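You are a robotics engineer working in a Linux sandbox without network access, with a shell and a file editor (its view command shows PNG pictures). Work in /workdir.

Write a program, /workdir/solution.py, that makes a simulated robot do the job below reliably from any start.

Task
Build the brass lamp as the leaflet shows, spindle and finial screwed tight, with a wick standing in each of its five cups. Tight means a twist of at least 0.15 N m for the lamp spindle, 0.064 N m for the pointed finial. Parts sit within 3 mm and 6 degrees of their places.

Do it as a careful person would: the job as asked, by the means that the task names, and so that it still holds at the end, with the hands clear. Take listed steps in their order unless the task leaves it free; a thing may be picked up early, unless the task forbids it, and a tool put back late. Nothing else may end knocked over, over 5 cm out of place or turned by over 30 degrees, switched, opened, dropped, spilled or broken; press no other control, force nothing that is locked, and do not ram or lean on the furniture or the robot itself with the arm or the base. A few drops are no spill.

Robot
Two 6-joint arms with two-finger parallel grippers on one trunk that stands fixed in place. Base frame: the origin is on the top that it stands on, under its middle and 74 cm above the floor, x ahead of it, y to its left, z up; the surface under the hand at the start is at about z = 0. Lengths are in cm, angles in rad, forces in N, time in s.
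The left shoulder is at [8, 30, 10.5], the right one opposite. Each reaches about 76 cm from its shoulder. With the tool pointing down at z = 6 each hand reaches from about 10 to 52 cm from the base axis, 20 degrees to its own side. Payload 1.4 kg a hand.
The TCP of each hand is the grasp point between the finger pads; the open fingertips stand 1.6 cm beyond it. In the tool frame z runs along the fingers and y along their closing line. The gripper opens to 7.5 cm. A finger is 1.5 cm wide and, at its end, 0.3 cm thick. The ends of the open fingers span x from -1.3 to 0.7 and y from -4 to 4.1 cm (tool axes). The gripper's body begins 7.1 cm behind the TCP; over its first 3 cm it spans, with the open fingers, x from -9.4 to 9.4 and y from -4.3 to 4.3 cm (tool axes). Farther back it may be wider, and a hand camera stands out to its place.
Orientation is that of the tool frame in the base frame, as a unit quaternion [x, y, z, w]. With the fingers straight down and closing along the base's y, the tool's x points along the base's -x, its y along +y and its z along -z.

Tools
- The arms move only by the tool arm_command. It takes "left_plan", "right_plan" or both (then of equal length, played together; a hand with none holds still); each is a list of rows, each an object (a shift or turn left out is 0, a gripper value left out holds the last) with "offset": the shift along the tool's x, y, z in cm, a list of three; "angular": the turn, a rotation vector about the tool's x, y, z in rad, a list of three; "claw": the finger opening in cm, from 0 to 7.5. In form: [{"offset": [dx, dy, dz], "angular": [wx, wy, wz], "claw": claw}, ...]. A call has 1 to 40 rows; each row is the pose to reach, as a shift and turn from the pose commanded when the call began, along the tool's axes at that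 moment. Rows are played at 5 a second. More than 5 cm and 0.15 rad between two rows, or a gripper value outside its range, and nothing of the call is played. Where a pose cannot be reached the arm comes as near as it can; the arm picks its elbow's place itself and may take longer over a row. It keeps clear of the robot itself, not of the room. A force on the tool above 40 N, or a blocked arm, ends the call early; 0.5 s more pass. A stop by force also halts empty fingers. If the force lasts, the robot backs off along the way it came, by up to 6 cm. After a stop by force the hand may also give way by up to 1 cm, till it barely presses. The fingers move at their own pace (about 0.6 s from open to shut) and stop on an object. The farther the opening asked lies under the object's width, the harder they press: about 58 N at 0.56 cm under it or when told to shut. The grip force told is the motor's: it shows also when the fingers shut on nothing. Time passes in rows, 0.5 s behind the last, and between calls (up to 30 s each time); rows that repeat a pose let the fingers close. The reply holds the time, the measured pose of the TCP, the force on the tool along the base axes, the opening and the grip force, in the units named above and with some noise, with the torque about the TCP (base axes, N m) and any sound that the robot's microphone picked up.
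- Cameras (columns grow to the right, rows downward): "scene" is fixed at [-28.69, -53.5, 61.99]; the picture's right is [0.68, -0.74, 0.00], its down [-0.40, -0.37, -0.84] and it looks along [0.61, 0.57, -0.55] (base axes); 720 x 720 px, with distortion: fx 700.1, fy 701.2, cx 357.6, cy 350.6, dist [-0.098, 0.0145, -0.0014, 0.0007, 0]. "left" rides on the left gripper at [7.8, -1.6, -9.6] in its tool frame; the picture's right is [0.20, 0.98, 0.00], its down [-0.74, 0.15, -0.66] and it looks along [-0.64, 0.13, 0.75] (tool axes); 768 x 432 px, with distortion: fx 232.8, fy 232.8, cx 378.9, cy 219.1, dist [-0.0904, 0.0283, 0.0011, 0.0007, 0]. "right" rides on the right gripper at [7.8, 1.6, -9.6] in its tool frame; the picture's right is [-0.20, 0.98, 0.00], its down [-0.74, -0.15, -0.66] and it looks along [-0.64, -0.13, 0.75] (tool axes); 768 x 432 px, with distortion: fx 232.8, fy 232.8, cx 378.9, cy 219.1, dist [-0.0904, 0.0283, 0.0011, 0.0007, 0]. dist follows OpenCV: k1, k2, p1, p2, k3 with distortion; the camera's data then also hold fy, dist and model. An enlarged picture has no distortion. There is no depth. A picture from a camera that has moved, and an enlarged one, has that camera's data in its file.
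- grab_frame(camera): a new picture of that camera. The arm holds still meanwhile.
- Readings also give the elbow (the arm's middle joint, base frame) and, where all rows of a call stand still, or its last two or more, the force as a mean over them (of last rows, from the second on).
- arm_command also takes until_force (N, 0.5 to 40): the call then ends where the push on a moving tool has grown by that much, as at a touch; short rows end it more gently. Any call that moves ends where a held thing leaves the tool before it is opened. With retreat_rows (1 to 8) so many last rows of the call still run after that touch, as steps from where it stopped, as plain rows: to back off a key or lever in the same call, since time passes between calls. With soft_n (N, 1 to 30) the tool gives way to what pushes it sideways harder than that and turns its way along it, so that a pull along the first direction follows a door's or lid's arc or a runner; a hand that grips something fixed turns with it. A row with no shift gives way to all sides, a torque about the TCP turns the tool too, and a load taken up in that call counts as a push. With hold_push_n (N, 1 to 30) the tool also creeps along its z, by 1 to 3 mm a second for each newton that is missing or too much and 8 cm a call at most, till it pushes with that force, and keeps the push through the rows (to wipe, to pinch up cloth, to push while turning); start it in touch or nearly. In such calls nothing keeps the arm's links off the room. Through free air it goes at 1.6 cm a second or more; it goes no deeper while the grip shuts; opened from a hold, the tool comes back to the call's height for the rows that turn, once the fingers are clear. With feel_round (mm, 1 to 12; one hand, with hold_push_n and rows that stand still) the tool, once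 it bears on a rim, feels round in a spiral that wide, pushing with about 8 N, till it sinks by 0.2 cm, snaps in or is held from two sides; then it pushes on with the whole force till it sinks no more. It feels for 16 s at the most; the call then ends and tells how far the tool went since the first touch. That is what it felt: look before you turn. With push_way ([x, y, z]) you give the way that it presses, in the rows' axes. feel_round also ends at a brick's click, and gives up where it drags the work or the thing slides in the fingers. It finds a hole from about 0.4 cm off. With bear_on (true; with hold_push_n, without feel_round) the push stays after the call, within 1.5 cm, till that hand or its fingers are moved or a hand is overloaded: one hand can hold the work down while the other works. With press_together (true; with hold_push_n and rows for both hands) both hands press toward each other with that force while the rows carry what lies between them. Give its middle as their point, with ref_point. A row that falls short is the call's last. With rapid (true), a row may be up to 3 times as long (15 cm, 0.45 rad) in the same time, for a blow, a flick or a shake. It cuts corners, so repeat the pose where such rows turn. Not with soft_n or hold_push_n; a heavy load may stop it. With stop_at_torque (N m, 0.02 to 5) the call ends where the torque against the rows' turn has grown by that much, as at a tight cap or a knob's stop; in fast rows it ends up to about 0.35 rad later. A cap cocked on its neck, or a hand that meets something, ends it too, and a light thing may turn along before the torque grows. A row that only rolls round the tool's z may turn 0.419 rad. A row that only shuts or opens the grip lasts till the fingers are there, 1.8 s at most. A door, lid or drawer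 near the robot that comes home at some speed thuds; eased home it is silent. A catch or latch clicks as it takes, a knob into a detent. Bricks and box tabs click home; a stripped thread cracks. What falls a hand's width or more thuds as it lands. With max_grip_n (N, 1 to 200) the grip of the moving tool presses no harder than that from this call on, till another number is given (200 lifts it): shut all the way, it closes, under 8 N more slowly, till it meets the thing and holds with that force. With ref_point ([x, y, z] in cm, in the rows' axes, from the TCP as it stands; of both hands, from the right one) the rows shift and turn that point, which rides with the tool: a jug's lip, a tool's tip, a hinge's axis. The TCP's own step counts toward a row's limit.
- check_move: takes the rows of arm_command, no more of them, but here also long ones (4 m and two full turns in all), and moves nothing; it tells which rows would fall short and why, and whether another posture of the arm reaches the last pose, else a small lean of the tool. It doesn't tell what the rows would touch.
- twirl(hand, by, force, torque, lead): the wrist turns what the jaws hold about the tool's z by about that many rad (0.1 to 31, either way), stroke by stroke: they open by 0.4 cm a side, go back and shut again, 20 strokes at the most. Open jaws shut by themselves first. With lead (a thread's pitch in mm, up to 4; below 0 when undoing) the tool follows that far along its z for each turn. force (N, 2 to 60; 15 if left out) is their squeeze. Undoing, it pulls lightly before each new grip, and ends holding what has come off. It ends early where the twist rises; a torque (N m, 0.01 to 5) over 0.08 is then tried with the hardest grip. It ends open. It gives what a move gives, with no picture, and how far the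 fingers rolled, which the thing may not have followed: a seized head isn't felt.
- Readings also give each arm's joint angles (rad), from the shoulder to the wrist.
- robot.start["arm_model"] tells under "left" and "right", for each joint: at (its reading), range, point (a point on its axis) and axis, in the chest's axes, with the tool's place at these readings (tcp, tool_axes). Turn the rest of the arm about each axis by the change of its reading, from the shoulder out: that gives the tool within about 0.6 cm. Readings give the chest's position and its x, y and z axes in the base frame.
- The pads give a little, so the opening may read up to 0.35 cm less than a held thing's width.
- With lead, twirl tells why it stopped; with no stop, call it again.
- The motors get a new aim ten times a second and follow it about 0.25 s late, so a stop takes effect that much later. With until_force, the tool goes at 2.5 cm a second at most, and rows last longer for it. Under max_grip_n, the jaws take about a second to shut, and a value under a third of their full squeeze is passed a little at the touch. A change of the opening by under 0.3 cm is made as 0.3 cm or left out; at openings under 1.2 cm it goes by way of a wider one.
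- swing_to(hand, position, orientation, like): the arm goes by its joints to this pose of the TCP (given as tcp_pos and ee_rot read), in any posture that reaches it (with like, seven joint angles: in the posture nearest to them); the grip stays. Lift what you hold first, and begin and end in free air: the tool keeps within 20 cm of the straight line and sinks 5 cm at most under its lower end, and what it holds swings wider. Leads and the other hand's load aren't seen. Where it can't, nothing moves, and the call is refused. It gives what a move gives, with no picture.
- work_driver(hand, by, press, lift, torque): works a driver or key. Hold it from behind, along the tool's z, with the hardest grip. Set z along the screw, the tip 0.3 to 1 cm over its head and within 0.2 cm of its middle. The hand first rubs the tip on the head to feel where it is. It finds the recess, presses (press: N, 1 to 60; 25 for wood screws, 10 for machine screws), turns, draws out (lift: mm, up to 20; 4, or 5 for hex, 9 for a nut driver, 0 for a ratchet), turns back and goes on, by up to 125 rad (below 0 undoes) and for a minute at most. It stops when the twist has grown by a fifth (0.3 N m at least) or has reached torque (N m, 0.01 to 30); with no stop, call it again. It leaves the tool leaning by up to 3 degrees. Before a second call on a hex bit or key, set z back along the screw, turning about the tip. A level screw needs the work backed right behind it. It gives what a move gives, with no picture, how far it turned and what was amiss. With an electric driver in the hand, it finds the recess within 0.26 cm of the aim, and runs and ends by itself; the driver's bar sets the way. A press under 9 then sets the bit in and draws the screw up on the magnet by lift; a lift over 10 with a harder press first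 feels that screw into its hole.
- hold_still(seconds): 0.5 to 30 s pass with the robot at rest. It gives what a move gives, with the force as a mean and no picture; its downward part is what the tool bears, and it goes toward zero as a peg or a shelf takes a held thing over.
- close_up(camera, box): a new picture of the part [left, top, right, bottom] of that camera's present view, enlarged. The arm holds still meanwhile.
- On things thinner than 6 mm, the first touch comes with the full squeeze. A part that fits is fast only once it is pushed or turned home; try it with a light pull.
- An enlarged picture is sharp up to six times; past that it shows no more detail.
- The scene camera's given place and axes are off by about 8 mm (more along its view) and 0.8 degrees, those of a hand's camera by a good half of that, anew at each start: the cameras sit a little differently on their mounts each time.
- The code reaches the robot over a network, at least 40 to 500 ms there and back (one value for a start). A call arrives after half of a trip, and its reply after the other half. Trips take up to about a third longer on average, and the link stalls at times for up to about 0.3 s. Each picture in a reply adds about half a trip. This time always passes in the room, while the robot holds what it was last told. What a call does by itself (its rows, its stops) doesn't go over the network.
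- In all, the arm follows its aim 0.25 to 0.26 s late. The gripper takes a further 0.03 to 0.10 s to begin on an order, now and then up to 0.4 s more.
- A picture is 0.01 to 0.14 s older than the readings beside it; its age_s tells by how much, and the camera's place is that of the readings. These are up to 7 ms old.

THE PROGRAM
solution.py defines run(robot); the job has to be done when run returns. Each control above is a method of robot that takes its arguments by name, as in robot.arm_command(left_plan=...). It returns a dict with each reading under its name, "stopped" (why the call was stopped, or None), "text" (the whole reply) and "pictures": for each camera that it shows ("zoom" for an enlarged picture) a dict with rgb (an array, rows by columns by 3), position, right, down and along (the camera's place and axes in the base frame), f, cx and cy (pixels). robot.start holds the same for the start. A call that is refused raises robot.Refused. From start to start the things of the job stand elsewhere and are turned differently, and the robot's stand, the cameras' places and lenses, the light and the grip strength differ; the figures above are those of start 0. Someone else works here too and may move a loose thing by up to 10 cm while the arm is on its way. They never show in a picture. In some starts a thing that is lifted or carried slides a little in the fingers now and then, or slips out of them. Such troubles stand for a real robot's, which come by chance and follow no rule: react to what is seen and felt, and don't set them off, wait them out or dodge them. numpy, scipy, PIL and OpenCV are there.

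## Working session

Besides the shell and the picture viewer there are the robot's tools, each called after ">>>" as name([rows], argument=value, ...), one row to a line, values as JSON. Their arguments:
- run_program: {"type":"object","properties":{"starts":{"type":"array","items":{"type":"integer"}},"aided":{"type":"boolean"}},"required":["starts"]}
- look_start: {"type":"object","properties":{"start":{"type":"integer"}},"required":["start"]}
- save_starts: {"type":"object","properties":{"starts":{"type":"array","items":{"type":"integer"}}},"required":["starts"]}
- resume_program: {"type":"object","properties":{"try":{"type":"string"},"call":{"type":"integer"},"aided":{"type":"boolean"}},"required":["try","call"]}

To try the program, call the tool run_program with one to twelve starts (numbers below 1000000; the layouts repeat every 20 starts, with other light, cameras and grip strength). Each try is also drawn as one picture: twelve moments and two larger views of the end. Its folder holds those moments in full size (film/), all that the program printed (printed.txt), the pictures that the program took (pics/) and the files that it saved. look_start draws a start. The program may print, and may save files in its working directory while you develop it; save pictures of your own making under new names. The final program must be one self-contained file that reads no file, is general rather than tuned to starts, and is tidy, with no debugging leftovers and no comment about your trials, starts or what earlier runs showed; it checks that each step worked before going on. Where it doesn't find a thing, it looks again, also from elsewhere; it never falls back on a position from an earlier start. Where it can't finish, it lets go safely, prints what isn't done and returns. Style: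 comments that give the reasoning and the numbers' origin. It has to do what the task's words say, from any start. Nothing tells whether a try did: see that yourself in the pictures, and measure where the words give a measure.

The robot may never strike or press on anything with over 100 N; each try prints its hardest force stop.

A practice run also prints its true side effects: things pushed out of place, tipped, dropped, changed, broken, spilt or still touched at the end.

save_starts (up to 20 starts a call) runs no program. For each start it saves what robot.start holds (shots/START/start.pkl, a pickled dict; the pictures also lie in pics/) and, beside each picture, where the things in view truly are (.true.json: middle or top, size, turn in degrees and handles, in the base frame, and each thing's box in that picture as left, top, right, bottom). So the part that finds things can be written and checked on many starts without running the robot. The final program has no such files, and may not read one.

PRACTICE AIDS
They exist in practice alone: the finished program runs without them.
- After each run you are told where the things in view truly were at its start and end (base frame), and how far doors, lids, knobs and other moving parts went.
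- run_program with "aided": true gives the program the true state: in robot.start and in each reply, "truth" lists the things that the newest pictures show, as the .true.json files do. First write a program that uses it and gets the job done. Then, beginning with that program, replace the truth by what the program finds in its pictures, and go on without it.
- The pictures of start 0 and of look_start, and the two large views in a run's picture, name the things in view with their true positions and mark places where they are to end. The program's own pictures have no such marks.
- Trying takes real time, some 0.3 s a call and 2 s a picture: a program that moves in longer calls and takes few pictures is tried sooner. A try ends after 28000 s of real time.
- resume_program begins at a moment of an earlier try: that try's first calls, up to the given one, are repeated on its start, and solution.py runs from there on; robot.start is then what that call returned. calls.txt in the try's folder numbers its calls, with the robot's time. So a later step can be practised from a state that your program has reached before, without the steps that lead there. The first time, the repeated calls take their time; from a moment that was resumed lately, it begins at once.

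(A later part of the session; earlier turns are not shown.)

```bash
cd /workdir; cat src/15_parts.py src/20_arm.py src/25_room.py
```

```text
# --------------------------------------------------------------------------- the parts
# Profiles are (radius, height) in cm, measured from enlarged pictures of the parts.
BRASS = (0, 1, -1)  # brass takes the blue out of whatever it mirrors, even of the red tray
COTTON = (0, 0, 1)
RED = (0.6, -1.2, 0.6)
DARK = (-0.5, -0.5, -0.5)


class Kind(Shape):
    """A part of the lamp. It is gripped where it is width across, with the fingertips tip over its
    underside and squeeze N; the next part comes to rest rise over its underside."""

    def __init__(self, name, solids, width, tip, rise=None, squeeze=30.0, tint=BRASS):
        super().__init__(solids, tint)
        self.name, self.width, self.tip, self.squeeze = name, width, tip, squeeze
        self.rise = self.height if rise is None else rise


CUPS = 5.24 * np.c_[np.cos(np.arange(5) * 0.4 * np.pi), np.sin(np.arange(5) * 0.4 * np.pi)]
CUP_FLOOR, CUP_RIM = 0.65, 1.4
DRIP_DISH = Kind("drip dish", lathe([(1.05, 0), (3.5, 0.3), (4.97, 0.6), (4.98, 0.85)]) + lathe([(1.05, 0), (1.05, 1.6)]), 2.1, 0.7)
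BELL = Kind("bell piece", lathe([(2.2, 0), (2.2, 0.4), (1.81, 1.26), (1.05, 1.87), (1.1, 1.87), (1.1, 2.2)]), 2.2, 1.68)
VASE = Kind("vase piece", lathe([(1.05, 0), (1.6, 0.62), (1.63, 1.36), (0.72, 2.71), (1.09, 2.88), (1.09, 3.2)]), 3.25, 0.45)
BALL = Kind("fluted ball", lathe([(0.9, 0), (1.42, 0.4), (1.57, 0.8), (1.57, 1.2), (1.42, 1.6), (0.9, 2.0)]), 3.15, 0.35)
RING = Kind("wide ring", lathe([(1.0, 0), (2.49, 0.23), (2.49, 0.97), (1.0, 1.2)]), 5.0, 0.25)
LOTUS = Kind("lotus piece", lathe([(1.2, 0), (1.2, 0.3), (0.9, 0.58), (1.9, 1.48), (2.05, 2.2)]), 4.1, 1.25)
OIL_DISH = Kind("five-cup oil dish", lathe([(2.3, 0), (4.22, 0.79), (4.23, 1.0)]) + lathe([(1.05, 0), (1.05, 1.4)])
                + [s for cup in CUPS for s in lathe([(0.9, 0.4), (1.2, 0.82), (1.31, CUP_RIM)], 24, cup)], 2.1, 0.62)
SPINDLE = Kind("lamp spindle", lathe([(1.09, 0), (1.24, 0.29), (1.24, 1.74), (0.89, 3.4)]) + lathe([(0.27, 3.0), (0.27, 4.2), (0.2, 4.3)]), 2.5, 0.35, 3.4)
FINIAL = Kind("pointed finial", lathe([(0.9, 0), (1.24, 0.6), (1.24, 1.6), (0.1, 4.0)]), 2.5, 0.4)
# A wick is soft, and soft things dent from 7 N on.
WICK = Kind("ghee wick", lathe([(0.8, 0), (0.8, 1.15), (0.73, 1.3), (0.26, 1.76), (0.11, 3.0)], 24), 1.6, 0.6, squeeze=4.0, tint=COTTON)
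STACK = [DRIP_DISH, BELL, VASE, BALL, RING, LOTUS, OIL_DISH]  # the leaflet's steps 2 to 8
ALL_PARTS = STACK + [SPINDLE, FINIAL] + [WICK] * 5

FOOT = Shape(lathe([(5.6, 0), (5.6, 0.42), (5.1, 0.55), (5.0, 0.93), (3.86, 1.9), (1.9, 2.75), (1.1, 3.2)]), BRASS)
ROD_TOP = 18.4


def rod(low):
    """The part of the rod that is bare. It mirrors the room, so it has no colour of its own."""
    return Shape(lathe([(0.4, min(low, ROD_TOP - 0.2)), (0.4, ROD_TOP - 0.1), (0.3, ROD_TOP)], 24), None)


TRAY_HALF, TRAY_FLOOR, TRAY_RIM = np.array([11.0, 13.5]), 0.4, 1.2


def tray_shape(corner=1.6):
    a = (np.arange(4)[:, None] + np.linspace(0, 1, 7)).ravel() * np.pi / 2
    middles = np.repeat([(1, 1), (-1, 1), (-1, -1), (1, -1)], 7, 0) * (TRAY_HALF - corner)
    return Shape([np.vstack([np.c_[middles + (corner - inset) * np.c_[np.cos(a), np.sin(a)], np.full(len(a), z)]
                             for inset, z in ((0.35, 0), (0, 0.9), (0.08, 1.1), (0.25, TRAY_RIM))])], RED)


TRAY = tray_shape()

# A finger's sections in tool axes: z, x of its two edges, y of its two faces beyond half the opening.
FINGER = np.array([(1.6, -0.35, 0.2, 0.03, 0.19), (1.49, -0.41, 0.7, 0.0, 0.28), (-1.18, -2.85, 0.7, 0.07, 0.77),
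                   (-3.0, -4.6, 0.7, 0.21, 1.52), (-5.0, -7.65, 0.7, 0.29, 2.38), (-7.1, -9.4, 0.7, 0.3, 3.4)])
FINGERTIP = np.array([0.7, 0.0, 1.5])  # the corner that is lowest when the tool leans


def fingers(gap, grow=0.0):
    """The convex solids of both fingers."""
    sections = [np.array([[x0, inner, z], [x1, inner, z], [x1, outer, z], [x0, min(outer, inner + 0.5), z]])
                for z, x0, x1, inner, outer in FINGER]
    solids = [np.vstack(pair) + [0, gap / 2, 0] for pair in zip(sections, sections[1:])]
    solids = [s + grow * np.sign(s - s.mean(0)) for s in solids]
    return solids + [s * [1, -1, 1] for s in solids]


def gripper(gap, grow=0.0):
    """The fingers, and a box round the body behind them."""
    body = [[x, y, z] for x in (-9.4, 0.7) for y in (-gap / 2 - 3.6, gap / 2 + 3.6) for z in (-6.4, -10.0)]
    return Shape(fingers(gap, grow) + [body], DARK)


class Thing:
    """Something in the room; pose is that of the middle of its underside."""

    def __init__(self, shape, pose):
        self.shape, self.pose = shape, pose

    @property
    def place(self):
        return self.pose[:3, 3]

    @property
    def points(self):
        return apply(self.pose, self.shape.points)
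# --------------------------------------------------------------------------- the arms
JOINTS = [0, 1, 3, 4, 5, 6]  # the third of the seven listed joints has no range
DOWN = np.diag([-1.0, 1.0, -1.0])  # the tool pointing down, fingers closing along the base's y


def tool_axes(heading, tilt):
    """The tool leaning out of the vertical by tilt toward heading, its closing line level."""
    return rot([0, 0, heading]) @ rot([0, -tilt, 0]) @ DOWN


def heading_of(T):
    return float(np.arctan2(-T[0, 1], T[1, 1]))


def tilt_of(T):
    return float(np.arctan2(-T[2, 0], -T[2, 2]))


def wrap(angle):
    return (angle + np.pi) % (2 * np.pi) - np.pi


def nearest_rotation(matrix):
    u, _, vt = np.linalg.svd(np.asarray(matrix, float))
    return u @ vt


def camera_frame(picture):
    return frame(picture["position"], nearest_rotation(np.c_[picture["right"], picture["down"], picture["along"]]))


class Arm:
    """One arm's kinematics. 'Told' poses are those of the readings and commands. The true pose
    differs by fixed errors of the joints, of the base and of the camera's mount (self.errors, found
    from pictures at the start), and by a little sag of each joint under the arm's weight."""

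    # Expected size of the errors: joint offsets (the waist's is part of the base's), the camera's
    # shift and turn on its mount, the base's shift and turn, and the share by which the sag differs.
    SPREAD = np.r_[1e-4, [0.04] * 5, [0.35] * 3, [0.007] * 3, [1.0] * 3, [0.02] * 3, 0.5]
    WEIGHTS = np.array([1.4, 1.0, 0.45, 0.4, 0.6]) * 0.098  # links, in N m per cm of lever
    SAG = np.radians([0.0, 0.045, 0.1, 0.3, 1.2, 0.3])  # per N m; fitted to camera poses

    def __init__(self, side, start):
        model = start["arm_model"][side]
        chest = np.array(start["chest position"], float)
        self.side = side
        self.sign = 1.0 if side == "left" else -1.0
        self.at = np.array(model["at"])[JOINTS]
        self.range = np.array(model["range"])[JOINTS]
        self.range[4] += (0.15, -0.15)  # at the ends of this joint's range the wrist is singular
        self.points = np.array(model["point"])[JOINTS] + chest
        axes = np.array(model["axis"])[JOINTS]
        self.axes = axes / np.linalg.norm(axes, axis=1)[:, None]
        self.home = frame(np.array(model["tcp"]) + chest, nearest_rotation(np.array(model["tool_axes"]).T))
        self.told_mount = inverse(self.home) @ camera_frame(start["pictures"][side])
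        self.errors = np.zeros(len(self.SPREAD))
        self.base = np.r_[self.points[0, :2], 0.0]
        self.aim = self.home.copy()  # the told pose last commanded
        self.goal = self.home.copy()  # the true pose that was meant by it
        self.take(start)

    def take(self, reply):
        side = self.side
        self.told = frame(reply[side + "_tcp_pos"], Rotation.from_quat(reply[side + "_ee_rot"]).as_matrix())
        self.q = np.array(reply[side + "_joint angles"])[JOINTS]
        self.gap = reply[side + "_finger_gap"]
        self.force = np.array(reply.get(side + "_mean force", reply[side + "_force"]))
        self.torque = np.array(reply[side + "_wrist_torque"])

    def chain(self, q):
        """The tool's pose, and each joint's axis and a point on it."""
        R, t, axes, points = np.eye(3), np.zeros(3), [], []
        for axis, point, angle in zip(self.axes, self.points, q - self.at):
            axes.append(R @ axis)
            points.append(R @ point + t)
            step = rot(axis * angle)
            t, R = t + R @ (point - step @ point), R @ step
        return frame(t, R) @ self.home, np.array(axes), np.array(points)

    def solve(self, T, q=None):
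        """Joint angles of a told pose, with no regard to their ranges; None if out of reach."""
        if q is None:
            out = T[:3, 3] - 15 * T[:3, 2] - self.base
            q = np.array([np.arctan2(out[1], max(out[0], 3.0)) * self.axes[0, 2], 0.0, 1.7, 0.9, np.pi / 2, 0.0])
        for _ in range(40):
            now, axes, points = self.chain(q)
            error = np.r_[T[:3, 3] - now[:3, 3], 20 * cv2.Rodrigues(T[:3, :3] @ now[:3, :3].T)[0].ravel()]
            if norm(error) < 2e-3:
                return q
            J = np.c_[np.cross(axes, now[:3, 3] - points), 20 * axes].T
            step = np.linalg.solve(J.T @ J + 0.05 * np.eye(6), J.T @ error)
            q = q + step * min(1.0, 0.5 / np.abs(step).max())
        return None

    def sag(self, q):
        T, axes, p = self.chain(q)
        middles = np.array([(p[1] + p[2]) / 2, (p[2] + p[3]) / 2, p[4], p[5], apply(T, [-4, 0, -10])])
        moments = [self.WEIGHTS[j - 1:] @ (middles[j - 1:] - p[j]) for j in range(1, 6)]
        return self.SAG * np.r_[0, np.sum(axes[1:] * np.cross(moments, -UP), 1)]

    def footing(self, errors):
        return shifted(turned(np.eye(4), errors[15:18], self.base), errors[12:15])

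    def true_pose(self, q, errors=None, sag=None):
        errors = self.errors if errors is None else errors
        sag = self.sag(q) if sag is None else sag
        return self.footing(errors) @ self.chain(q + errors[:6] + sag * (1 + errors[18]))[0]

    def joints_for(self, T, near=None):
        """The told joint angles that put the tool truly at T; None if out of reach."""
        q = self.solve(inverse(self.footing(self.errors)) @ T, near)
        return None if q is None else q - self.errors[:6] - self.sag(q) * (1 + self.errors[18])

    def spare(self, q):
        """The least distance of joint angles to the ends of their ranges."""
        return -1.0 if q is None else float(np.minimum(q - self.range[:, 0], self.range[:, 1] - q).min())

    def mount(self, errors=None):
        return self.told_mount @ nudge((self.errors if errors is None else errors)[6:12])

    @property
    def pose(self):
        return self.true_pose(self.solve(self.told, self.q))

    def bearing(self, point):
        return float(np.arctan2(point[1] - self.base[1], point[0] - self.base[0]))
# --------------------------------------------------------------------------- keeping clear
SPARE = 0.05  # rad that a joint keeps from its end, so that corrections have room
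LEVERS = np.array([45.0, 45.0, 40.0, 28.0, 20.0, 12.0])  # cm that the hand moves for a rad of each joint


def hand_balls(arm, gap):
    """Balls (x, y, z, radius) in tool axes that cover the fingers, the body and the camera."""
    balls = []
    for z in (1.55, 0.9, 0.2, -0.5, -1.2, -2.0, -3.0, -4.0, -5.0, -6.0, -7.0):
        x0, x1, inner, outer = (np.interp(-z, -FINGER[:, 0], FINGER[:, k]) for k in range(1, 5))
        for w in np.linspace(0, 1, int((x1 - x0) / 1.1) + 2):
            for y in (inner, outer * w + min(outer, inner + 0.8) * (1 - w)):
                balls += [(x0 + w * (x1 - x0), side * (gap / 2 + y), z, 0.0) for side in (-1, 1)]
    half = max(4.3, gap / 2 + 3.5)
    balls += [(x, y, -7.4, 1.0) for x in np.linspace(-8.4, -0.3, 8) for y in np.linspace(1 - half, half - 1, 9)]
    balls += [(-4.4, 0, -11.5, 4.2), (-4.4, 0, -15.0, 3.6)]
    lens = arm.told_mount[:3, 3] - 1.2 * arm.told_mount[:3, 2]
    balls += [(*lens, 2.1)] + [(x, lens[1], -11.0, 1.2) for x in (1.0, 3.0, 5.0)]
    return np.array(balls)


def link_balls(arm, q):
    """Balls along the upper arm (the first five), the forearm and the wrist."""
    p = arm.chain(q + arm.errors[:6])[2] + arm.errors[12:15]
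    w = np.linspace(0, 1, 5)[:, None]
    return np.c_[np.vstack([p[1] + w * (p[2] - p[1]), p[2] + w * (p[3] - p[2]), p[4]]), np.full(11, 4.0)]


def moved_balls(T, balls):
    return np.c_[apply(T, balls[:, :3]), balls[:, 3]]


def ball_gap(a, b):
    return float((cdist(a[:, :3], b[:, :3]) - a[:, 3:] - b[:, 3]).min())


class Space:
    """The room as one arm has to reckon with it: upright cylinders round the solids of things, the
    trays, the table, the leaflet (posed at the middle of its lower edge, 42 cm wide and leaning back
    by 20 degrees) and the other arm."""

    def __init__(self, arm, other, things, trays, leaflet, gap, load=None):
        self.arm, self.trays, self.leaflet = arm, trays, leaflet
        self.hand = hand_balls(arm, gap)
        if load is not None:
            self.hand = np.vstack([self.hand, np.c_[load[::3], np.zeros(len(load[::3]))]])
        self.other = np.vstack([link_balls(other, other.q), moved_balls(other.pose, hand_balls(other, other.gap)[::2])])
        # The arms' bases, and the trunk's post between them.
        columns = [(*a.base[:2], 4.5, 0.0, 13.0) for a in (arm, other)] + [(0.0, 0.0, 6.0, 0.0, 20.0)]
        for thing in things:
            for solid in thing.shape.solids:
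                p = apply(thing.pose, solid)
                middle = (p.min(0) + p.max(0))[:2] / 2
                columns.append((*middle, np.linalg.norm(p[:, :2] - middle, axis=1).max(), p[:, 2].min(), p[:, 2].max()))
        self.columns = np.array(columns)

    def clearance(self, T, q):
        """The least distance from the arm, with its tool at T, to anything."""
        hand, links = moved_balls(T, self.hand), link_balls(self.arm, q)
        balls = np.vstack([hand, links[5:]])
        z, c = balls[:, 2], self.columns
        beside = cdist(balls[:, :2], c[:, :2]) - c[:, 2]
        over = np.maximum(c[:, 3] - z[:, None], z[:, None] - c[:, 4])
        away = np.where((beside > 0) & (over > 0), np.hypot(beside, over), np.maximum(beside, over)).min(1)
        local = apply(inverse(self.leaflet), balls[:, :3])
        away = np.minimum(np.minimum(away, z), np.maximum(0.34 * z - 0.94 * local[:, 0], np.abs(local[:, 1]) - 21.0) - 0.5)
        for tray in self.trays:
            local = apply(inverse(tray.pose), balls[:, :3])
            outside = (np.abs(local[:, :2]) - TRAY_HALF).max(1)
            away = np.minimum(away, np.hypot(np.maximum(outside, 0), z - TRAY_FLOOR))
            away = np.minimum(away, np.hypot(np.maximum(np.abs(outside + 0.4) - 0.4, 0), np.maximum(z - TRAY_RIM, 0)))
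        return min(float((away - balls[:, 3]).min()), ball_gap(balls, self.other) - 0.5, ball_gap(hand, links[:5]))

    def least(self, poses, near=None):
        """The least clearance over tool poses; -1 if the arm cannot take one of them."""
        least = np.inf
        for T in poses:
            near = self.arm.joints_for(T, near)
            if self.arm.spare(near) < SPARE:
                return -1.0
            least = min(least, self.clearance(T, near))
        return least

    def routes(self, start, goal, margin=2.0):
        """Free ways between two sets of joint angles, the shortest first. Going by the joints keeps
        them within their ranges, which a straight line of the tool does not."""
        arm = self.arm
        ends = [arm.true_pose(q) for q in (start, goal)]
        tight = [min(0.8 * self.clearance(T, q), self.clearance(T, q) - 0.1) for T, q in zip(ends, (start, goal))]

        def free(way):
            for a, b in zip(way, way[1:]):
                count = int(np.abs((b - a) * LEVERS).sum() / 1.5) + 2
                for w in sorted(np.arange(1, count + 1) / count, key=lambda w: (w * 7) % 1):
                    q = a + w * (b - a)
                    T = arm.true_pose(q, sag=0.0)
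                    need = min([margin] + [t + 0.2 * norm(T[:3, 3] - E[:3, 3]) - 0.3 for t, E in zip(tight, ends)])
                    if self.clearance(T, q) < need:
                        return False
            return True

        def over(E, spread):
            """A posture somewhere above a pose, turned toward the arm's own direction."""
            p = E[:3, 3] + spread * np.r_[chance.normal(0, 5, 2), chance.uniform(2, 22)]
            heading = heading_of(E) + chance.uniform(0, 1) * spread * wrap(arm.bearing(p) - heading_of(E))
            q = arm.joints_for(frame(np.minimum(p, [99, 99, 34]), tool_axes(heading, tilt_of(E) + chance.normal(0, 0.15 * spread))))
            return None if q is None else np.clip(q, arm.range[:, 0] + 2 * SPARE, arm.range[:, 1] - 2 * SPARE)

        if free([start, goal]):
            yield [start, goal]
        chance = np.random.default_rng(0)
        for count in (12, 40):
            firsts, lasts = ([q for q in (over(E, chance.uniform(0.3, 1)) for _ in range(count)) if q is not None] for E in ends)
            firsts, lasts = [q for q in firsts if free([start, q])], [q for q in lasts if free([q, goal])]
            ways = [([start, a, goal], [a, goal]) for a in firsts] + [([start, b, goal], [start, b]) for b in lasts]
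            ways += [([start, a, b, goal], [a, b]) for a in firsts for b in lasts]
            ways.sort(key=lambda way: np.linalg.norm(np.diff(way[0], axis=0) * LEVERS, axis=1).sum())
            for way, untested in ways[:4 * count]:
                if free(untested):
                    yield way
```

```bash
cd /workdir; cat src/30_motion.py src/40_bench.py
```

```text
# --------------------------------------------------------------------------- moving and looking
class Trouble(Exception):
    """A step did not work."""


class Stopped(Trouble):
    """A move ended before its goal."""


def between(A, B, w):
    """The pose a share w of the way from A to B: a straight line, turning evenly about the vertical."""
    turn = wrap(heading_of(B) - heading_of(A))
    rest = rotvec(rot([0, 0, -turn]) @ B[:3, :3] @ A[:3, :3].T)
    return frame(A[:3, 3] + w * (B[:3, 3] - A[:3, 3]), rot([0, 0, w * turn]) @ rot(w * rest) @ A[:3, :3])


def paced(poses, speed, turn_speed):
    """For each row (5 a second) along the given poses, easing in and out: its leg and its share of that."""
    legs = [max(norm(B[:3, 3] - A[:3, 3]) / speed, norm(rotvec(B[:3, :3] @ A[:3, :3].T)) / turn_speed, 1e-6)
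            for A, B in zip(poses, poses[1:])]
    ends = np.r_[0, np.cumsum(legs)]
    count = int(np.ceil(ends[-1] * 5)) + (2 if ends[-1] > 0.4 else 0)
    pace = np.minimum(np.minimum(np.arange(1, count + 1), np.arange(count, 0, -1)) / 3, 1)
    for t in np.cumsum(pace) / pace.sum() * ends[-1]:
        k = min(np.searchsorted(ends, t) - 1, len(legs) - 1)
        yield k, (t - ends[k]) / legs[k]


def spaced(poses, speed, turn_speed=0.6):
    return [between(poses[k], poses[k + 1], w) for k, w in paced(poses, speed, turn_speed)]


class Body:
    """The robot's calls, in true poses."""

    def __init__(self, robot):
        self.robot = robot
        self.left, self.right = Arm("left", robot.start), Arm("right", robot.start)

    def call(self, name, **arguments):
        reply = getattr(self.robot, name)(**arguments)
        if "left_tcp_pos" in reply:
            self.left.take(reply)
            self.right.take(reply)
        return reply

    def other(self, arm):
        return self.right if arm is self.left else self.left

    @staticmethod
    def rows(start, told):
        steps = [inverse(start) @ T for T in told]
        return [{"offset": S[:3, 3].tolist(), "angular": rotvec(S[:3, :3]).tolist()} for S in steps]

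    def in_reach(self, arm, postures):
        """Asks the robot whether it can go through these joint angles; it knows its own bulk best."""
        picks = np.unique(np.linspace(0, len(postures) - 1, 40).round().astype(int))
        rows = self.rows(arm.aim, [arm.chain(postures[k])[0] for k in picks])
        return "fall short" not in self.call("check_move", **{arm.side + "_plan": rows})["text"]

    def postures(self, arm, poses, q=None):
        found, q = [], arm.q if q is None else q
        for T in poses:
            q = arm.joints_for(T, q)
            if arm.spare(q) < 0:
                raise Trouble("the %s arm cannot reach %s" % (arm.side, T[:3, 3].round(1)))
            found.append(q)
        return found

    def play(self, arm, postures, claw=None, keep_bias=False, **options):
        """Runs through told joint angles, a row each. With keep_bias the command keeps the lead over
        its goal that earlier corrections gave it."""
        start = arm.chain(arm.joints_for(arm.goal, arm.q))[0]
        bias, twist = arm.aim[:3, 3] - start[:3, 3], rotvec(arm.aim[:3, :3] @ start[:3, :3].T)
        shares = np.ones(len(postures)) if keep_bias else np.linspace(1, 0, len(postures) + 1)[1:]
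        told = [arm.chain(q)[0] for q in postures]
        told = [frame(T[:3, 3] + w * bias, rot(w * twist) @ T[:3, :3]) for T, w in zip(told, shares)]
        for first in range(0, len(told), 40):
            part = told[first:first + 40]
            rows = self.rows(arm.aim, part)
            if claw is not None:
                rows[0]["claw"] = float(claw)
            reply = self.call("arm_command", **{arm.side + "_plan": rows}, **options)
            if reply["stopped"] or "out of reach" in reply["text"]:
                arm.aim, arm.goal = arm.told.copy(), arm.pose
                raise Stopped(reply["stopped"] or "the %s arm fell short" % arm.side)
            arm.aim, arm.goal = part[-1], arm.true_pose(postures[first + len(part) - 1])

    def move(self, arm, *poses, speed=10.0, **options):
        """Straight lines of the tool."""
        self.play(arm, self.postures(arm, spaced([arm.goal] + list(poses), speed)), **options)

    def follow(self, arm, way, speed=20.0, **options):
        """Straight lines of the joints. False, with nothing moved, if the robot is in its own way."""
        fine = np.vstack([np.linspace(a, b, 12, endpoint=False) for a, b in zip(way, way[1:])] + [way[-1]])
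        postures = [fine[k] + w * (fine[k + 1] - fine[k]) for k, w in paced([arm.chain(q)[0] for q in fine], speed, 0.6)]
        if not self.in_reach(arm, postures):
            return False
        self.play(arm, postures, **options)
        return True

    def correct(self, arm, target, speed=4.0, **options):
        """Moves by what the readings say is missing, which takes out sag and friction."""
        arm.goal = arm.pose
        self.move(arm, target, speed=speed, keep_bias=True, **options)

    def settle(self, arm, target, within=0.08, tries=3):
        for _ in range(tries):
            if norm(arm.pose[:3, 3] - target[:3, 3]) < within:
                break
            self.correct(arm, target)
        arm.goal = target

    def jaws(self, arm, opening, force=None):
        options = {} if force is None else {"max_grip_n": force}
        return self.call("arm_command", **{arm.side + "_plan": [{"claw": float(opening)}] * 2}, **options)

    def look(self, arm, points=None, margin=0.5):
        """A picture of a hand's camera: the whole, or enlarged round points with a margin in cm."""
        if points is None:
            picture = self.call("grab_frame", camera=arm.side)["pictures"][arm.side]
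        else:
            wide = View(self.robot.start["pictures"][arm.side], arm.pose @ arm.mount())
            uv = np.clip(wide.project(points), 0, wide.size)
            pad = margin * wide.f[0] / norm(np.mean(points, 0) - wide.pose[:3, 3])
            # A sixth of the picture is the smallest box that still gains detail.
            half = wide.size / 2 * np.clip(((np.ptp(uv, axis=0) + 2 * pad) / wide.size).max(), 1 / 6, 0.95)
            middle = np.clip((uv.min(0) + uv.max(0)) / 2, half, wide.size - half)
            box = [int(v) for v in np.r_[middle - half, middle + half]]
            picture = self.call("close_up", camera=arm.side, box=box)["pictures"]["zoom"]
        return self.view(arm, picture)

    def view(self, arm, picture):
        q = arm.solve(camera_frame(picture) @ inverse(arm.told_mount), arm.q)
        arm.q, arm.told = q, arm.chain(q)[0]
        view = View(picture, arm.true_pose(q) @ arm.mount())
        other = self.other(arm)
        view.arm, view.q, view.gap, view.tool = arm, q, arm.gap, arm.true_pose(q)
        view.blinds = [(gripper(arm.gap), inverse(arm.mount())), (gripper(other.gap, 0.12), inverse(view.pose) @ other.pose)]
        return view
# --------------------------------------------------------------------------- what stands where, and ways round it
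def box_points(place, radius, low, high):
    return np.array([[x, y, z] for x in (-radius, radius) for y in (-radius, radius) for z in (low, high)]) + place


def flat(heading):
    return np.array([np.cos(heading), np.sin(heading), 0.0])


class Bench(Body):
    """Keeps what is known of the room, and takes the arms through it."""

    def __init__(self, robot):
        super().__init__(robot)
        self.trays, self.loose, self.built = [], [], []  # built: what is on the lamp, posed in the foot's frame
        self.foot, self.leaflet = None, None
        for arm in (self.left, self.right):
            arm.held = None  # a Thing posed in the tool's frame

    def lamp(self):
        return [Thing(FOOT, self.foot), Thing(rod(self.seat()), self.foot)] + [Thing(t.shape, self.foot @ t.pose) for t in self.built]

    def seat(self):
        """The height at which the next part comes to rest on the lamp."""
        return FOOT.height + sum(t.shape.rise for t in self.built if t.shape is not WICK)

    def space(self, arm, gap=None, without=None, loaded=True):
        things = [t for t in self.loose + self.lamp() if t is not without]
        load = arm.held.points if loaded and arm.held else None
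        return Space(arm, self.other(arm), things, self.trays, self.leaflet, arm.gap if gap is None else gap, load)

    def travel(self, arm, goal):
        """Takes a hand to a pose by a free way."""
        end = self.postures(arm, [goal], arm.joints_for(goal))[0]
        for count, way in enumerate(self.space(arm).routes(arm.joints_for(arm.goal, arm.q), end)):
            if self.follow(arm, way):
                return
            if count > 8:
                break
        raise Trouble("the %s arm finds no way to %s" % (arm.side, goal[:3, 3].round(1)))

    def viewpoints(self, arm, points, distances, heights, wish, keep_from=None, tilts=(0.35, 1.2)):
        """Free poses, best first by wish(pose), from which the camera sees the points past
        its own fingers. keep_from: balls that the arm is to leave room for."""
        chance = np.random.default_rng(1)
        middle, mount, space = points.mean(0), arm.mount(), self.space(arm)
        lens = View(self.robot.start["pictures"][arm.side], None)
        blinds = [hull(flatten(apply(inverse(mount), solid)))[1:] for solid in gripper(arm.gap, 0.3).solids]
        found = []
        for _ in range(1500):
            way = arm.bearing(middle) + chance.uniform(-1.4, 1.4)
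            eye = middle * [1, 1, 0] - chance.uniform(*distances) * flat(way) + chance.uniform(*heights) * UP
            axes = tool_axes(way + chance.uniform(-0.9, 0.9), chance.uniform(*tilts))
            T = frame(eye - axes @ mount[:3, 3], axes)
            seen = apply(inverse(T @ mount), points)
            xy = flatten(seen)
            if seen[:, 2].min() > 5 and np.abs(xy).max() < 1.4 and lens.holds(lens.pixels(xy), 12).all() \
                    and all((xy @ a.T - b).max(1).min() > 0 for a, b in blinds):
                found.append((wish(T), T))
        for _, T in sorted(found, key=lambda pair: -pair[0]):
            q = arm.joints_for(T)
            if arm.spare(q) < 2 * SPARE or space.clearance(T, q) < 2.5:
                continue
            if keep_from is None or ball_gap(np.vstack([moved_balls(T, space.hand), link_balls(arm, q)]), keep_from) > 4.0:
                yield T

    def go_to_first(self, arm, poses):
        for T, _ in zip(poses, range(8)):
            try:
                return self.travel(arm, T)
            except Stopped:
                raise
            except Trouble:
                continue
        raise Trouble("the %s arm finds no place to look from" % arm.side)
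```

```bash
cd /workdir; cat src/50_survey.py
```

```text
# --------------------------------------------------------------------------- the table seen from above
CELL = 0.4
TABLE = np.stack(np.meshgrid(np.arange(4, 64, CELL), np.arange(-62, 62, CELL), indexing="ij"), -1)


def redness(logs):
    """0 to 1. The tray scores 0.3 (where it shines) to 0.7 on the RED weights, wood and greys about 0."""
    return np.clip((logs @ np.array(RED) - 0.12) / 0.16, 0, 1)


def brassiness(logs):
    """0 to 1. Green exceeds blue by 0.8 or more in brass and 0.4 in wood, but wood is redder. A
    highlight is as white as cotton, and brighter."""
    r, g, b = np.moveaxis(logs, -1, 0)
    return np.clip(np.maximum((np.maximum(g - b - 0.25, 2.0 * g - r - b) - 0.25) / 0.2, (g - 5.45) / 0.1), 0, 1)


def paleness(logs):
    """0 to 1: cotton and paper have nearly as much blue as red, the tray and the wood 0.6 or less."""
    r, _, b = np.moveaxis(logs, -1, 0)
    return np.clip((b - r + 0.5) / 0.2, 0, 1) * np.clip((b - 3.9) / 0.3, 0, 1)


def from_above(views, z, measure, quantile=0.5):
    """What the views agree that the plane at height z looks like; NaN where none shows it."""
    points = np.c_[TABLE.reshape(-1, 2), np.full(TABLE[..., 0].size, z)]
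    layers = np.full((len(views), len(points)), np.nan)
    for layer, view in zip(layers, views):
        seen = apply(inverse(view.pose), points)
        near = np.flatnonzero(np.linalg.norm(seen, axis=1) < 3.0 * (view.pose[2, 3] - z))  # no grazing looks
        near = near[view.shows(seen[near], view.blinds[:2], 0.3)]
        uv = view.pixels(flatten(seen[near])).round().astype(int)
        layer[near] = measure(np.log(view.smooth[uv[:, 1], uv[:, 0]] + 12))
    count = np.isfinite(layers).sum(0)
    layers.sort(0)
    return layers[(np.maximum(count - 1, 0) * quantile).round().astype(int), np.arange(len(points))].reshape(TABLE.shape[:2])


def best_match(chart, pattern, yaws):
    """The pose at which pattern(x, y), +1 where the chart should be 1 and -1 where 0, agrees best
    with it, and the share of the pattern that does."""
    x, y = np.meshgrid(*[np.arange(-60, 61) * CELL] * 2, indexing="ij")
    best, pose = -np.inf, None
    for yaw in yaws:
        kernel = pattern(x * np.cos(yaw) + y * np.sin(yaw), y * np.cos(yaw) - x * np.sin(yaw)).astype(float)
        score = cv2.filter2D(np.nan_to_num(2 * chart - 1), -1, kernel / np.abs(kernel).sum(), borderType=cv2.BORDER_CONSTANT)
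        if score.max() > best:
            best, pose = score.max(), frame([*TABLE.reshape(-1, 2)[score.argmax()], 0], rot(yaw * UP))
    return pose, best


def off_tray(tray, xy):
    """How far beyond a tray's edge points lie; below 0 on it."""
    return (np.abs((xy - tray.place[:2]) @ tray.pose[:2, :2]) - TRAY_HALF).max(-1)


def tray_pattern(x, y):
    beyond = np.maximum(np.abs(x) - TRAY_HALF[0], np.abs(y) - TRAY_HALF[1])
    return np.where(beyond < 0, 1, -1) * (np.abs(beyond) < 3)


def leaflet_pattern(x, y):
    """The 42 cm wide lower edge of the leaflet: wood before it, paper behind."""
    return np.sign(x) * (np.abs(x) < 1.5) * (np.abs(y) < 21)


def foot_pattern(x, y):
    r = np.hypot(x, y)
    return np.where(r < FOOT.radius, 1, -1) * (r < 1.4 * FOOT.radius)


def trays_only(view):
    """The view with nothing in it but filled red patches, so that no edge but a tray's can be found."""
    red = cv2.morphologyEx((redness(np.log(view.smooth + 12)) > 0.5).astype(np.uint8), cv2.MORPH_OPEN, np.ones((3, 3)))
    plain = copy.copy(view)
    plain.smooth = np.full_like(view.smooth, 100)
    for patch in cv2.findContours(red, cv2.RETR_EXTERNAL, cv2.CHAIN_APPROX_SIMPLE)[0]:
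        if cv2.contourArea(patch) > 1500:
            cv2.fillConvexPoly(plain.smooth, cv2.convexHull(patch), (200, 50, 50))
    return plain


def blobs(chart):
    """Middles and radii of the round patches of a chart."""
    inside = cv2.morphologyEx((np.nan_to_num(chart) > 0.5).astype(np.uint8), cv2.MORPH_CLOSE, np.ones((2, 2)))
    depth = cv2.distanceTransform(inside, cv2.DIST_L2, 5) * CELL
    found = []
    while len(found) < 30 and depth.max() > 0.5:
        place, radius = TABLE.reshape(-1, 2)[depth.argmax()], float(depth.max())
        away = np.linalg.norm(TABLE - place, axis=2)
        found.append((TABLE[(away < radius) & (depth > 0.7 * radius)].mean(0), radius))
        depth[away < 1.25 * radius + 0.6] = 0
    return found


# --------------------------------------------------------------------------- finding the things and the arms' errors
# The first looks are taken blind, so they only draw the hand back toward its own shoulder and keep it
# well over the trays: cm ahead of the arm's base, outward and up, then heading (outward) and tilt.
FIRST_LOOKS = [(27, 0, 15, 0.0, 0.2), (28, 5, 17, -1.2, 0.3), (17, 3, 17, -0.8, 0.42), (14, 0, 14, 0.0, 0.25), (19, 2, 15, 0.6, 0.22), (18, 0, 21, -0.2, 0.55)]


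class Survey(Bench):
    def floor_at(self, xy):
        return np.array([*xy, TRAY_FLOOR if any(off_tray(tray, xy) < 0 for tray in self.trays) else 0.0])

    def refresh(self, views):
        """Gives the views the poses and blinds that follow from what is known now."""
        things = self.loose + (self.lamp() if self.foot is not None else [])
        for view in views:
            view.tool = view.arm.true_pose(view.q)
            view.pose = view.tool @ view.arm.mount()
            view.blinds = view.blinds[:2] + [(t.shape, inverse(view.pose) @ t.pose) for t in things]

    def calibrate(self, views, groups, reaches, own_fingers=True):
        """Fits the arms' errors and the places of things together, such that all outlines agree with
        all views. The things of a group move as one. The known sizes and the level table fix the
        scale and the horizon; the fingers' outlines tell the camera's mount from the wrist's errors."""
        arms = [arm for arm in (self.left, self.right) if any(view.arm is arm for view in views)]
        size = len(Arm.SPREAD)
        self.refresh(views)
        sags = [view.arm.sag(view.q) for view in views]
        pairs = [(v, g, t) for v, view in enumerate(views) for g, group in enumerate(groups) for t in group
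                 if norm(t.place - view.pose[:3, 3]) < 0.25 * view.f[0] * min(t.shape.bound, 1.2) ** 0.5
                 and len(outline(t.shape, inverse(view.pose) @ t.pose, view, 40)[0])]
        gripping = [view for view in views if own_fingers and view.gap > 2.4]
        sights = [(views[v], t.shape) for v, _, t in pairs] + [(bare(view), Shape(fingers(view.gap)[:3] + fingers(view.gap)[5:8], DARK)) for view in gripping]

        def moves(x):
            return [shifted(turned(np.eye(4), m[2] * UP, group[0].place), [m[0], m[1], 0])
                    for m, group in zip(x[size * len(arms):].reshape(-1, 3), groups)]

        def poses(x):
            errors = {arm: x[k * size:(k + 1) * size] for k, arm in enumerate(arms)}
            mounts = {arm: arm.mount(errors[arm]) for arm in arms}
            cameras = [inverse(view.arm.true_pose(view.q, errors[view.arm], sag) @ mounts[view.arm]) for view, sag in zip(views, sags)]
            moved = moves(x)
            return [cameras[v] @ moved[g] @ t.pose for v, g, t in pairs] + [inverse(mounts[view.arm]) for view in gripping]
        rest = np.zeros(3 * len(groups))
        fit = Fit(sights, poses, np.r_[np.zeros(size * len(arms)), rest], np.r_[np.tile(Arm.SPREAD, len(arms)), np.tile([3.0, 3.0, 0.2], len(groups))],
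                  reaches, x=np.r_[np.ravel([arm.errors for arm in arms]), rest], count=100)
        for k, arm in enumerate(arms):
            meant = arm.joints_for(arm.goal, arm.q)
            arm.errors = fit.x[k * size:(k + 1) * size]
            arm.goal = arm.true_pose(meant)
        for group, move in zip(groups, moves(fit.x)):
            for thing in group:
                thing.pose = move @ thing.pose
        self.refresh(views)
        return fit

    def find_tray(self, views):
        pose, agreement = best_match(from_above(views, TRAY_RIM, redness), tray_pattern, np.radians(np.arange(-90, 90, 4)))
        if agreement < 0.25:
            raise Trouble("no tray is seen under the %s hand" % views[0].arm.side)
        tray = Thing(TRAY, pose)
        self.calibrate([trays_only(view) for view in views], [[tray]], (50, 35, 25, 15, 10, 6), own_fingers=False)
        self.refresh(views)
        self.trays.append(tray)

    def find_foot(self, views):
        chart = from_above(views, 0.6, brassiness)
        for tray in self.trays:
            chart[off_tray(tray, TABLE) < 0] = 0
        chart[np.abs(TABLE[..., 1]) > 45] = 0  # both arms must reach it
        self.foot, agreement = best_match(chart, foot_pattern, [0.0])
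        if agreement < 0.4:
            raise Trouble("the lamp's foot is not seen")

    def find_leaflet(self, views):
        chart = from_above(views, 0.0, paleness)
        chart[TABLE[..., 0] < min(tray.place[0] for tray in self.trays)] = 0
        self.leaflet, agreement = best_match(chart, leaflet_pattern, np.radians(np.arange(-24, 25, 1.5)))
        if agreement < 0.4:
            raise Trouble("the leaflet is not seen")

    def fit_upright(self, views, kind, xy):
        """The best pose for an upright thing near xy, and the share of its outlines that the views bear out."""
        place = self.floor_at(xy)
        middle = place + kind.middle
        views = [v for v in views if v.shows(apply(inverse(v.pose), [middle]), v.blinds[:2])[0]]
        views = sorted(views, key=lambda v: norm(v.pose[:3, 3] - middle) / v.f[0])[:5]
        best = 0.0, None
        for yaw in np.radians([0, 18, 36, 54] if kind is OIL_DISH else [0]) if views else []:
            def pose(x):
                return frame(place + [x[0], x[1], 0], rot((yaw + x[2]) * UP))
            scale = max(v.f[0] / norm(v.pose[:3, 3] - middle) for v in views) / 10
            fit = Fit([(v, kind) for v in views], lambda x: [inverse(v.pose) @ pose(x) for v in views], np.zeros(3), [1.0, 1.0, 0.2],
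                      [max(int(reach * scale), 3) for reach in (7, 4, 2, 2)], count=60)
            support = fit.support @ fit.points / max(fit.points.sum(), 40)
            if support > best[0]:
                best = support, pose(fit.x)
        return best

    def find_parts(self, views, kinds, beyond=0.0):
        """Things of the given kinds, each at the patch that fits it best, on the trays or up to beyond cm off them."""
        free = np.min([off_tray(tray, TABLE) for tray in self.trays], 0) < beyond
        free &= (TABLE - self.leaflet[:2, 3]) @ self.leaflet[:2, 0] < -0.5
        for thing in self.loose + self.lamp()[:1]:
            free &= np.linalg.norm(TABLE - thing.place[:2], axis=2) > 0.9 * min(thing.shape.radius, 5.6)
        spots = [(xy, radius, tint) for measure, z, tint in ((brassiness, 1.0, BRASS), (paleness, 1.3, COTTON))
                 for xy, radius in blobs(from_above(views, z, measure, 0.35) * free)]
        tried = {(kind, k): self.fit_upright(views, kind, xy) for kind in set(kinds) for k, (xy, radius, tint) in enumerate(spots)
                 if (kind.tint == tint).all() and -1.0 < min(kind.radius, 4.8) - radius < 1.7}
        scores = np.array([[tried.get((kind, k), (0.0,))[0] for k in range(len(spots))] for kind in kinds]).reshape(len(kinds), -1)
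        self.scores = scores
        return [Thing(kinds[i], tried[kinds[i], k][1]) for i, k in zip(*linear_sum_assignment(-scores)) if scores[i, k] > 0.45]

    def adjust(self, views, reaches):
        lamp = self.lamp()
        fit = self.calibrate(views, [lamp] + [[t] for t in self.trays + self.loose], reaches)
        self.foot = lamp[0].pose
        self.refresh(views)
        return fit

    def first_looks(self, arm):
        views = []
        for ahead, out, z, heading, tilt in FIRST_LOOKS:
            q = arm.joints_for(frame(arm.base + [ahead, out * arm.sign, z], tool_axes(heading * arm.sign, tilt)))
            if self.follow(arm, [arm.joints_for(arm.goal, arm.q), q]):
                views.append(self.look(arm))
        return views

    def park(self, arm):
        self.travel(arm, frame(arm.base + [18, 3 * arm.sign, 21], tool_axes(0.0, 0.55)))

    def varied_looks(self, arm, targets, earlier):
        """For each target a whole and an enlarged picture, from the pose that is most unlike all earlier ones."""
        views = []
        for points in targets:
            def wish(T):
                return min(norm(T[:3, 3] - v.tool[:3, 3]) / 15 + norm(T[:3, :3] - v.tool[:3, :3]) for v in earlier + views)
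            try:
                self.go_to_first(arm, self.viewpoints(arm, points, (8, 26), (10, 26), wish, tilts=(0.1, 0.85)))
            except Stopped:
                raise
            except Trouble:
                continue
            self.call("hold_still", seconds=0.5)
            views += [self.look(arm), self.look(arm, points, 2.0)]
        return views

    def survey(self):
        arms = self.left, self.right
        first = [self.first_looks(arm) for arm in arms]
        views = first[0] + first[1]
        for own in first:
            self.find_tray(own)
        self.find_foot(views)
        self.find_leaflet(views)
        self.adjust(views, (14, 10, 6, 4, 3))
        self.find_leaflet(views)
        self.loose = self.find_parts(views, ALL_PARTS)
        self.adjust(views, (4, 3))
        for arm, tray, own in zip(arms, self.trays, first):
            self.jaws(arm, 3.5)
            lamp = box_points(self.foot[:3, 3], 4.5, 0, 5)
            quarters = [box_points(apply(tray.pose, [x, y, 0]), 4.0, 0.4, 2.5) for x in (-5, 5) for y in (-7, 7)]
            views += self.varied_looks(arm, quarters + [lamp] * 4, own)
            self.park(arm)
        self.adjust(views, (12, 8, 5, 4))
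        self.loose = []
        self.refresh(views)
        self.loose = self.find_parts(views, ALL_PARTS)
        self.adjust(views, (5, 4, 3))
        return views


def bare(view):
    plain = copy.copy(view)
    plain.blinds = []
    return plain
```

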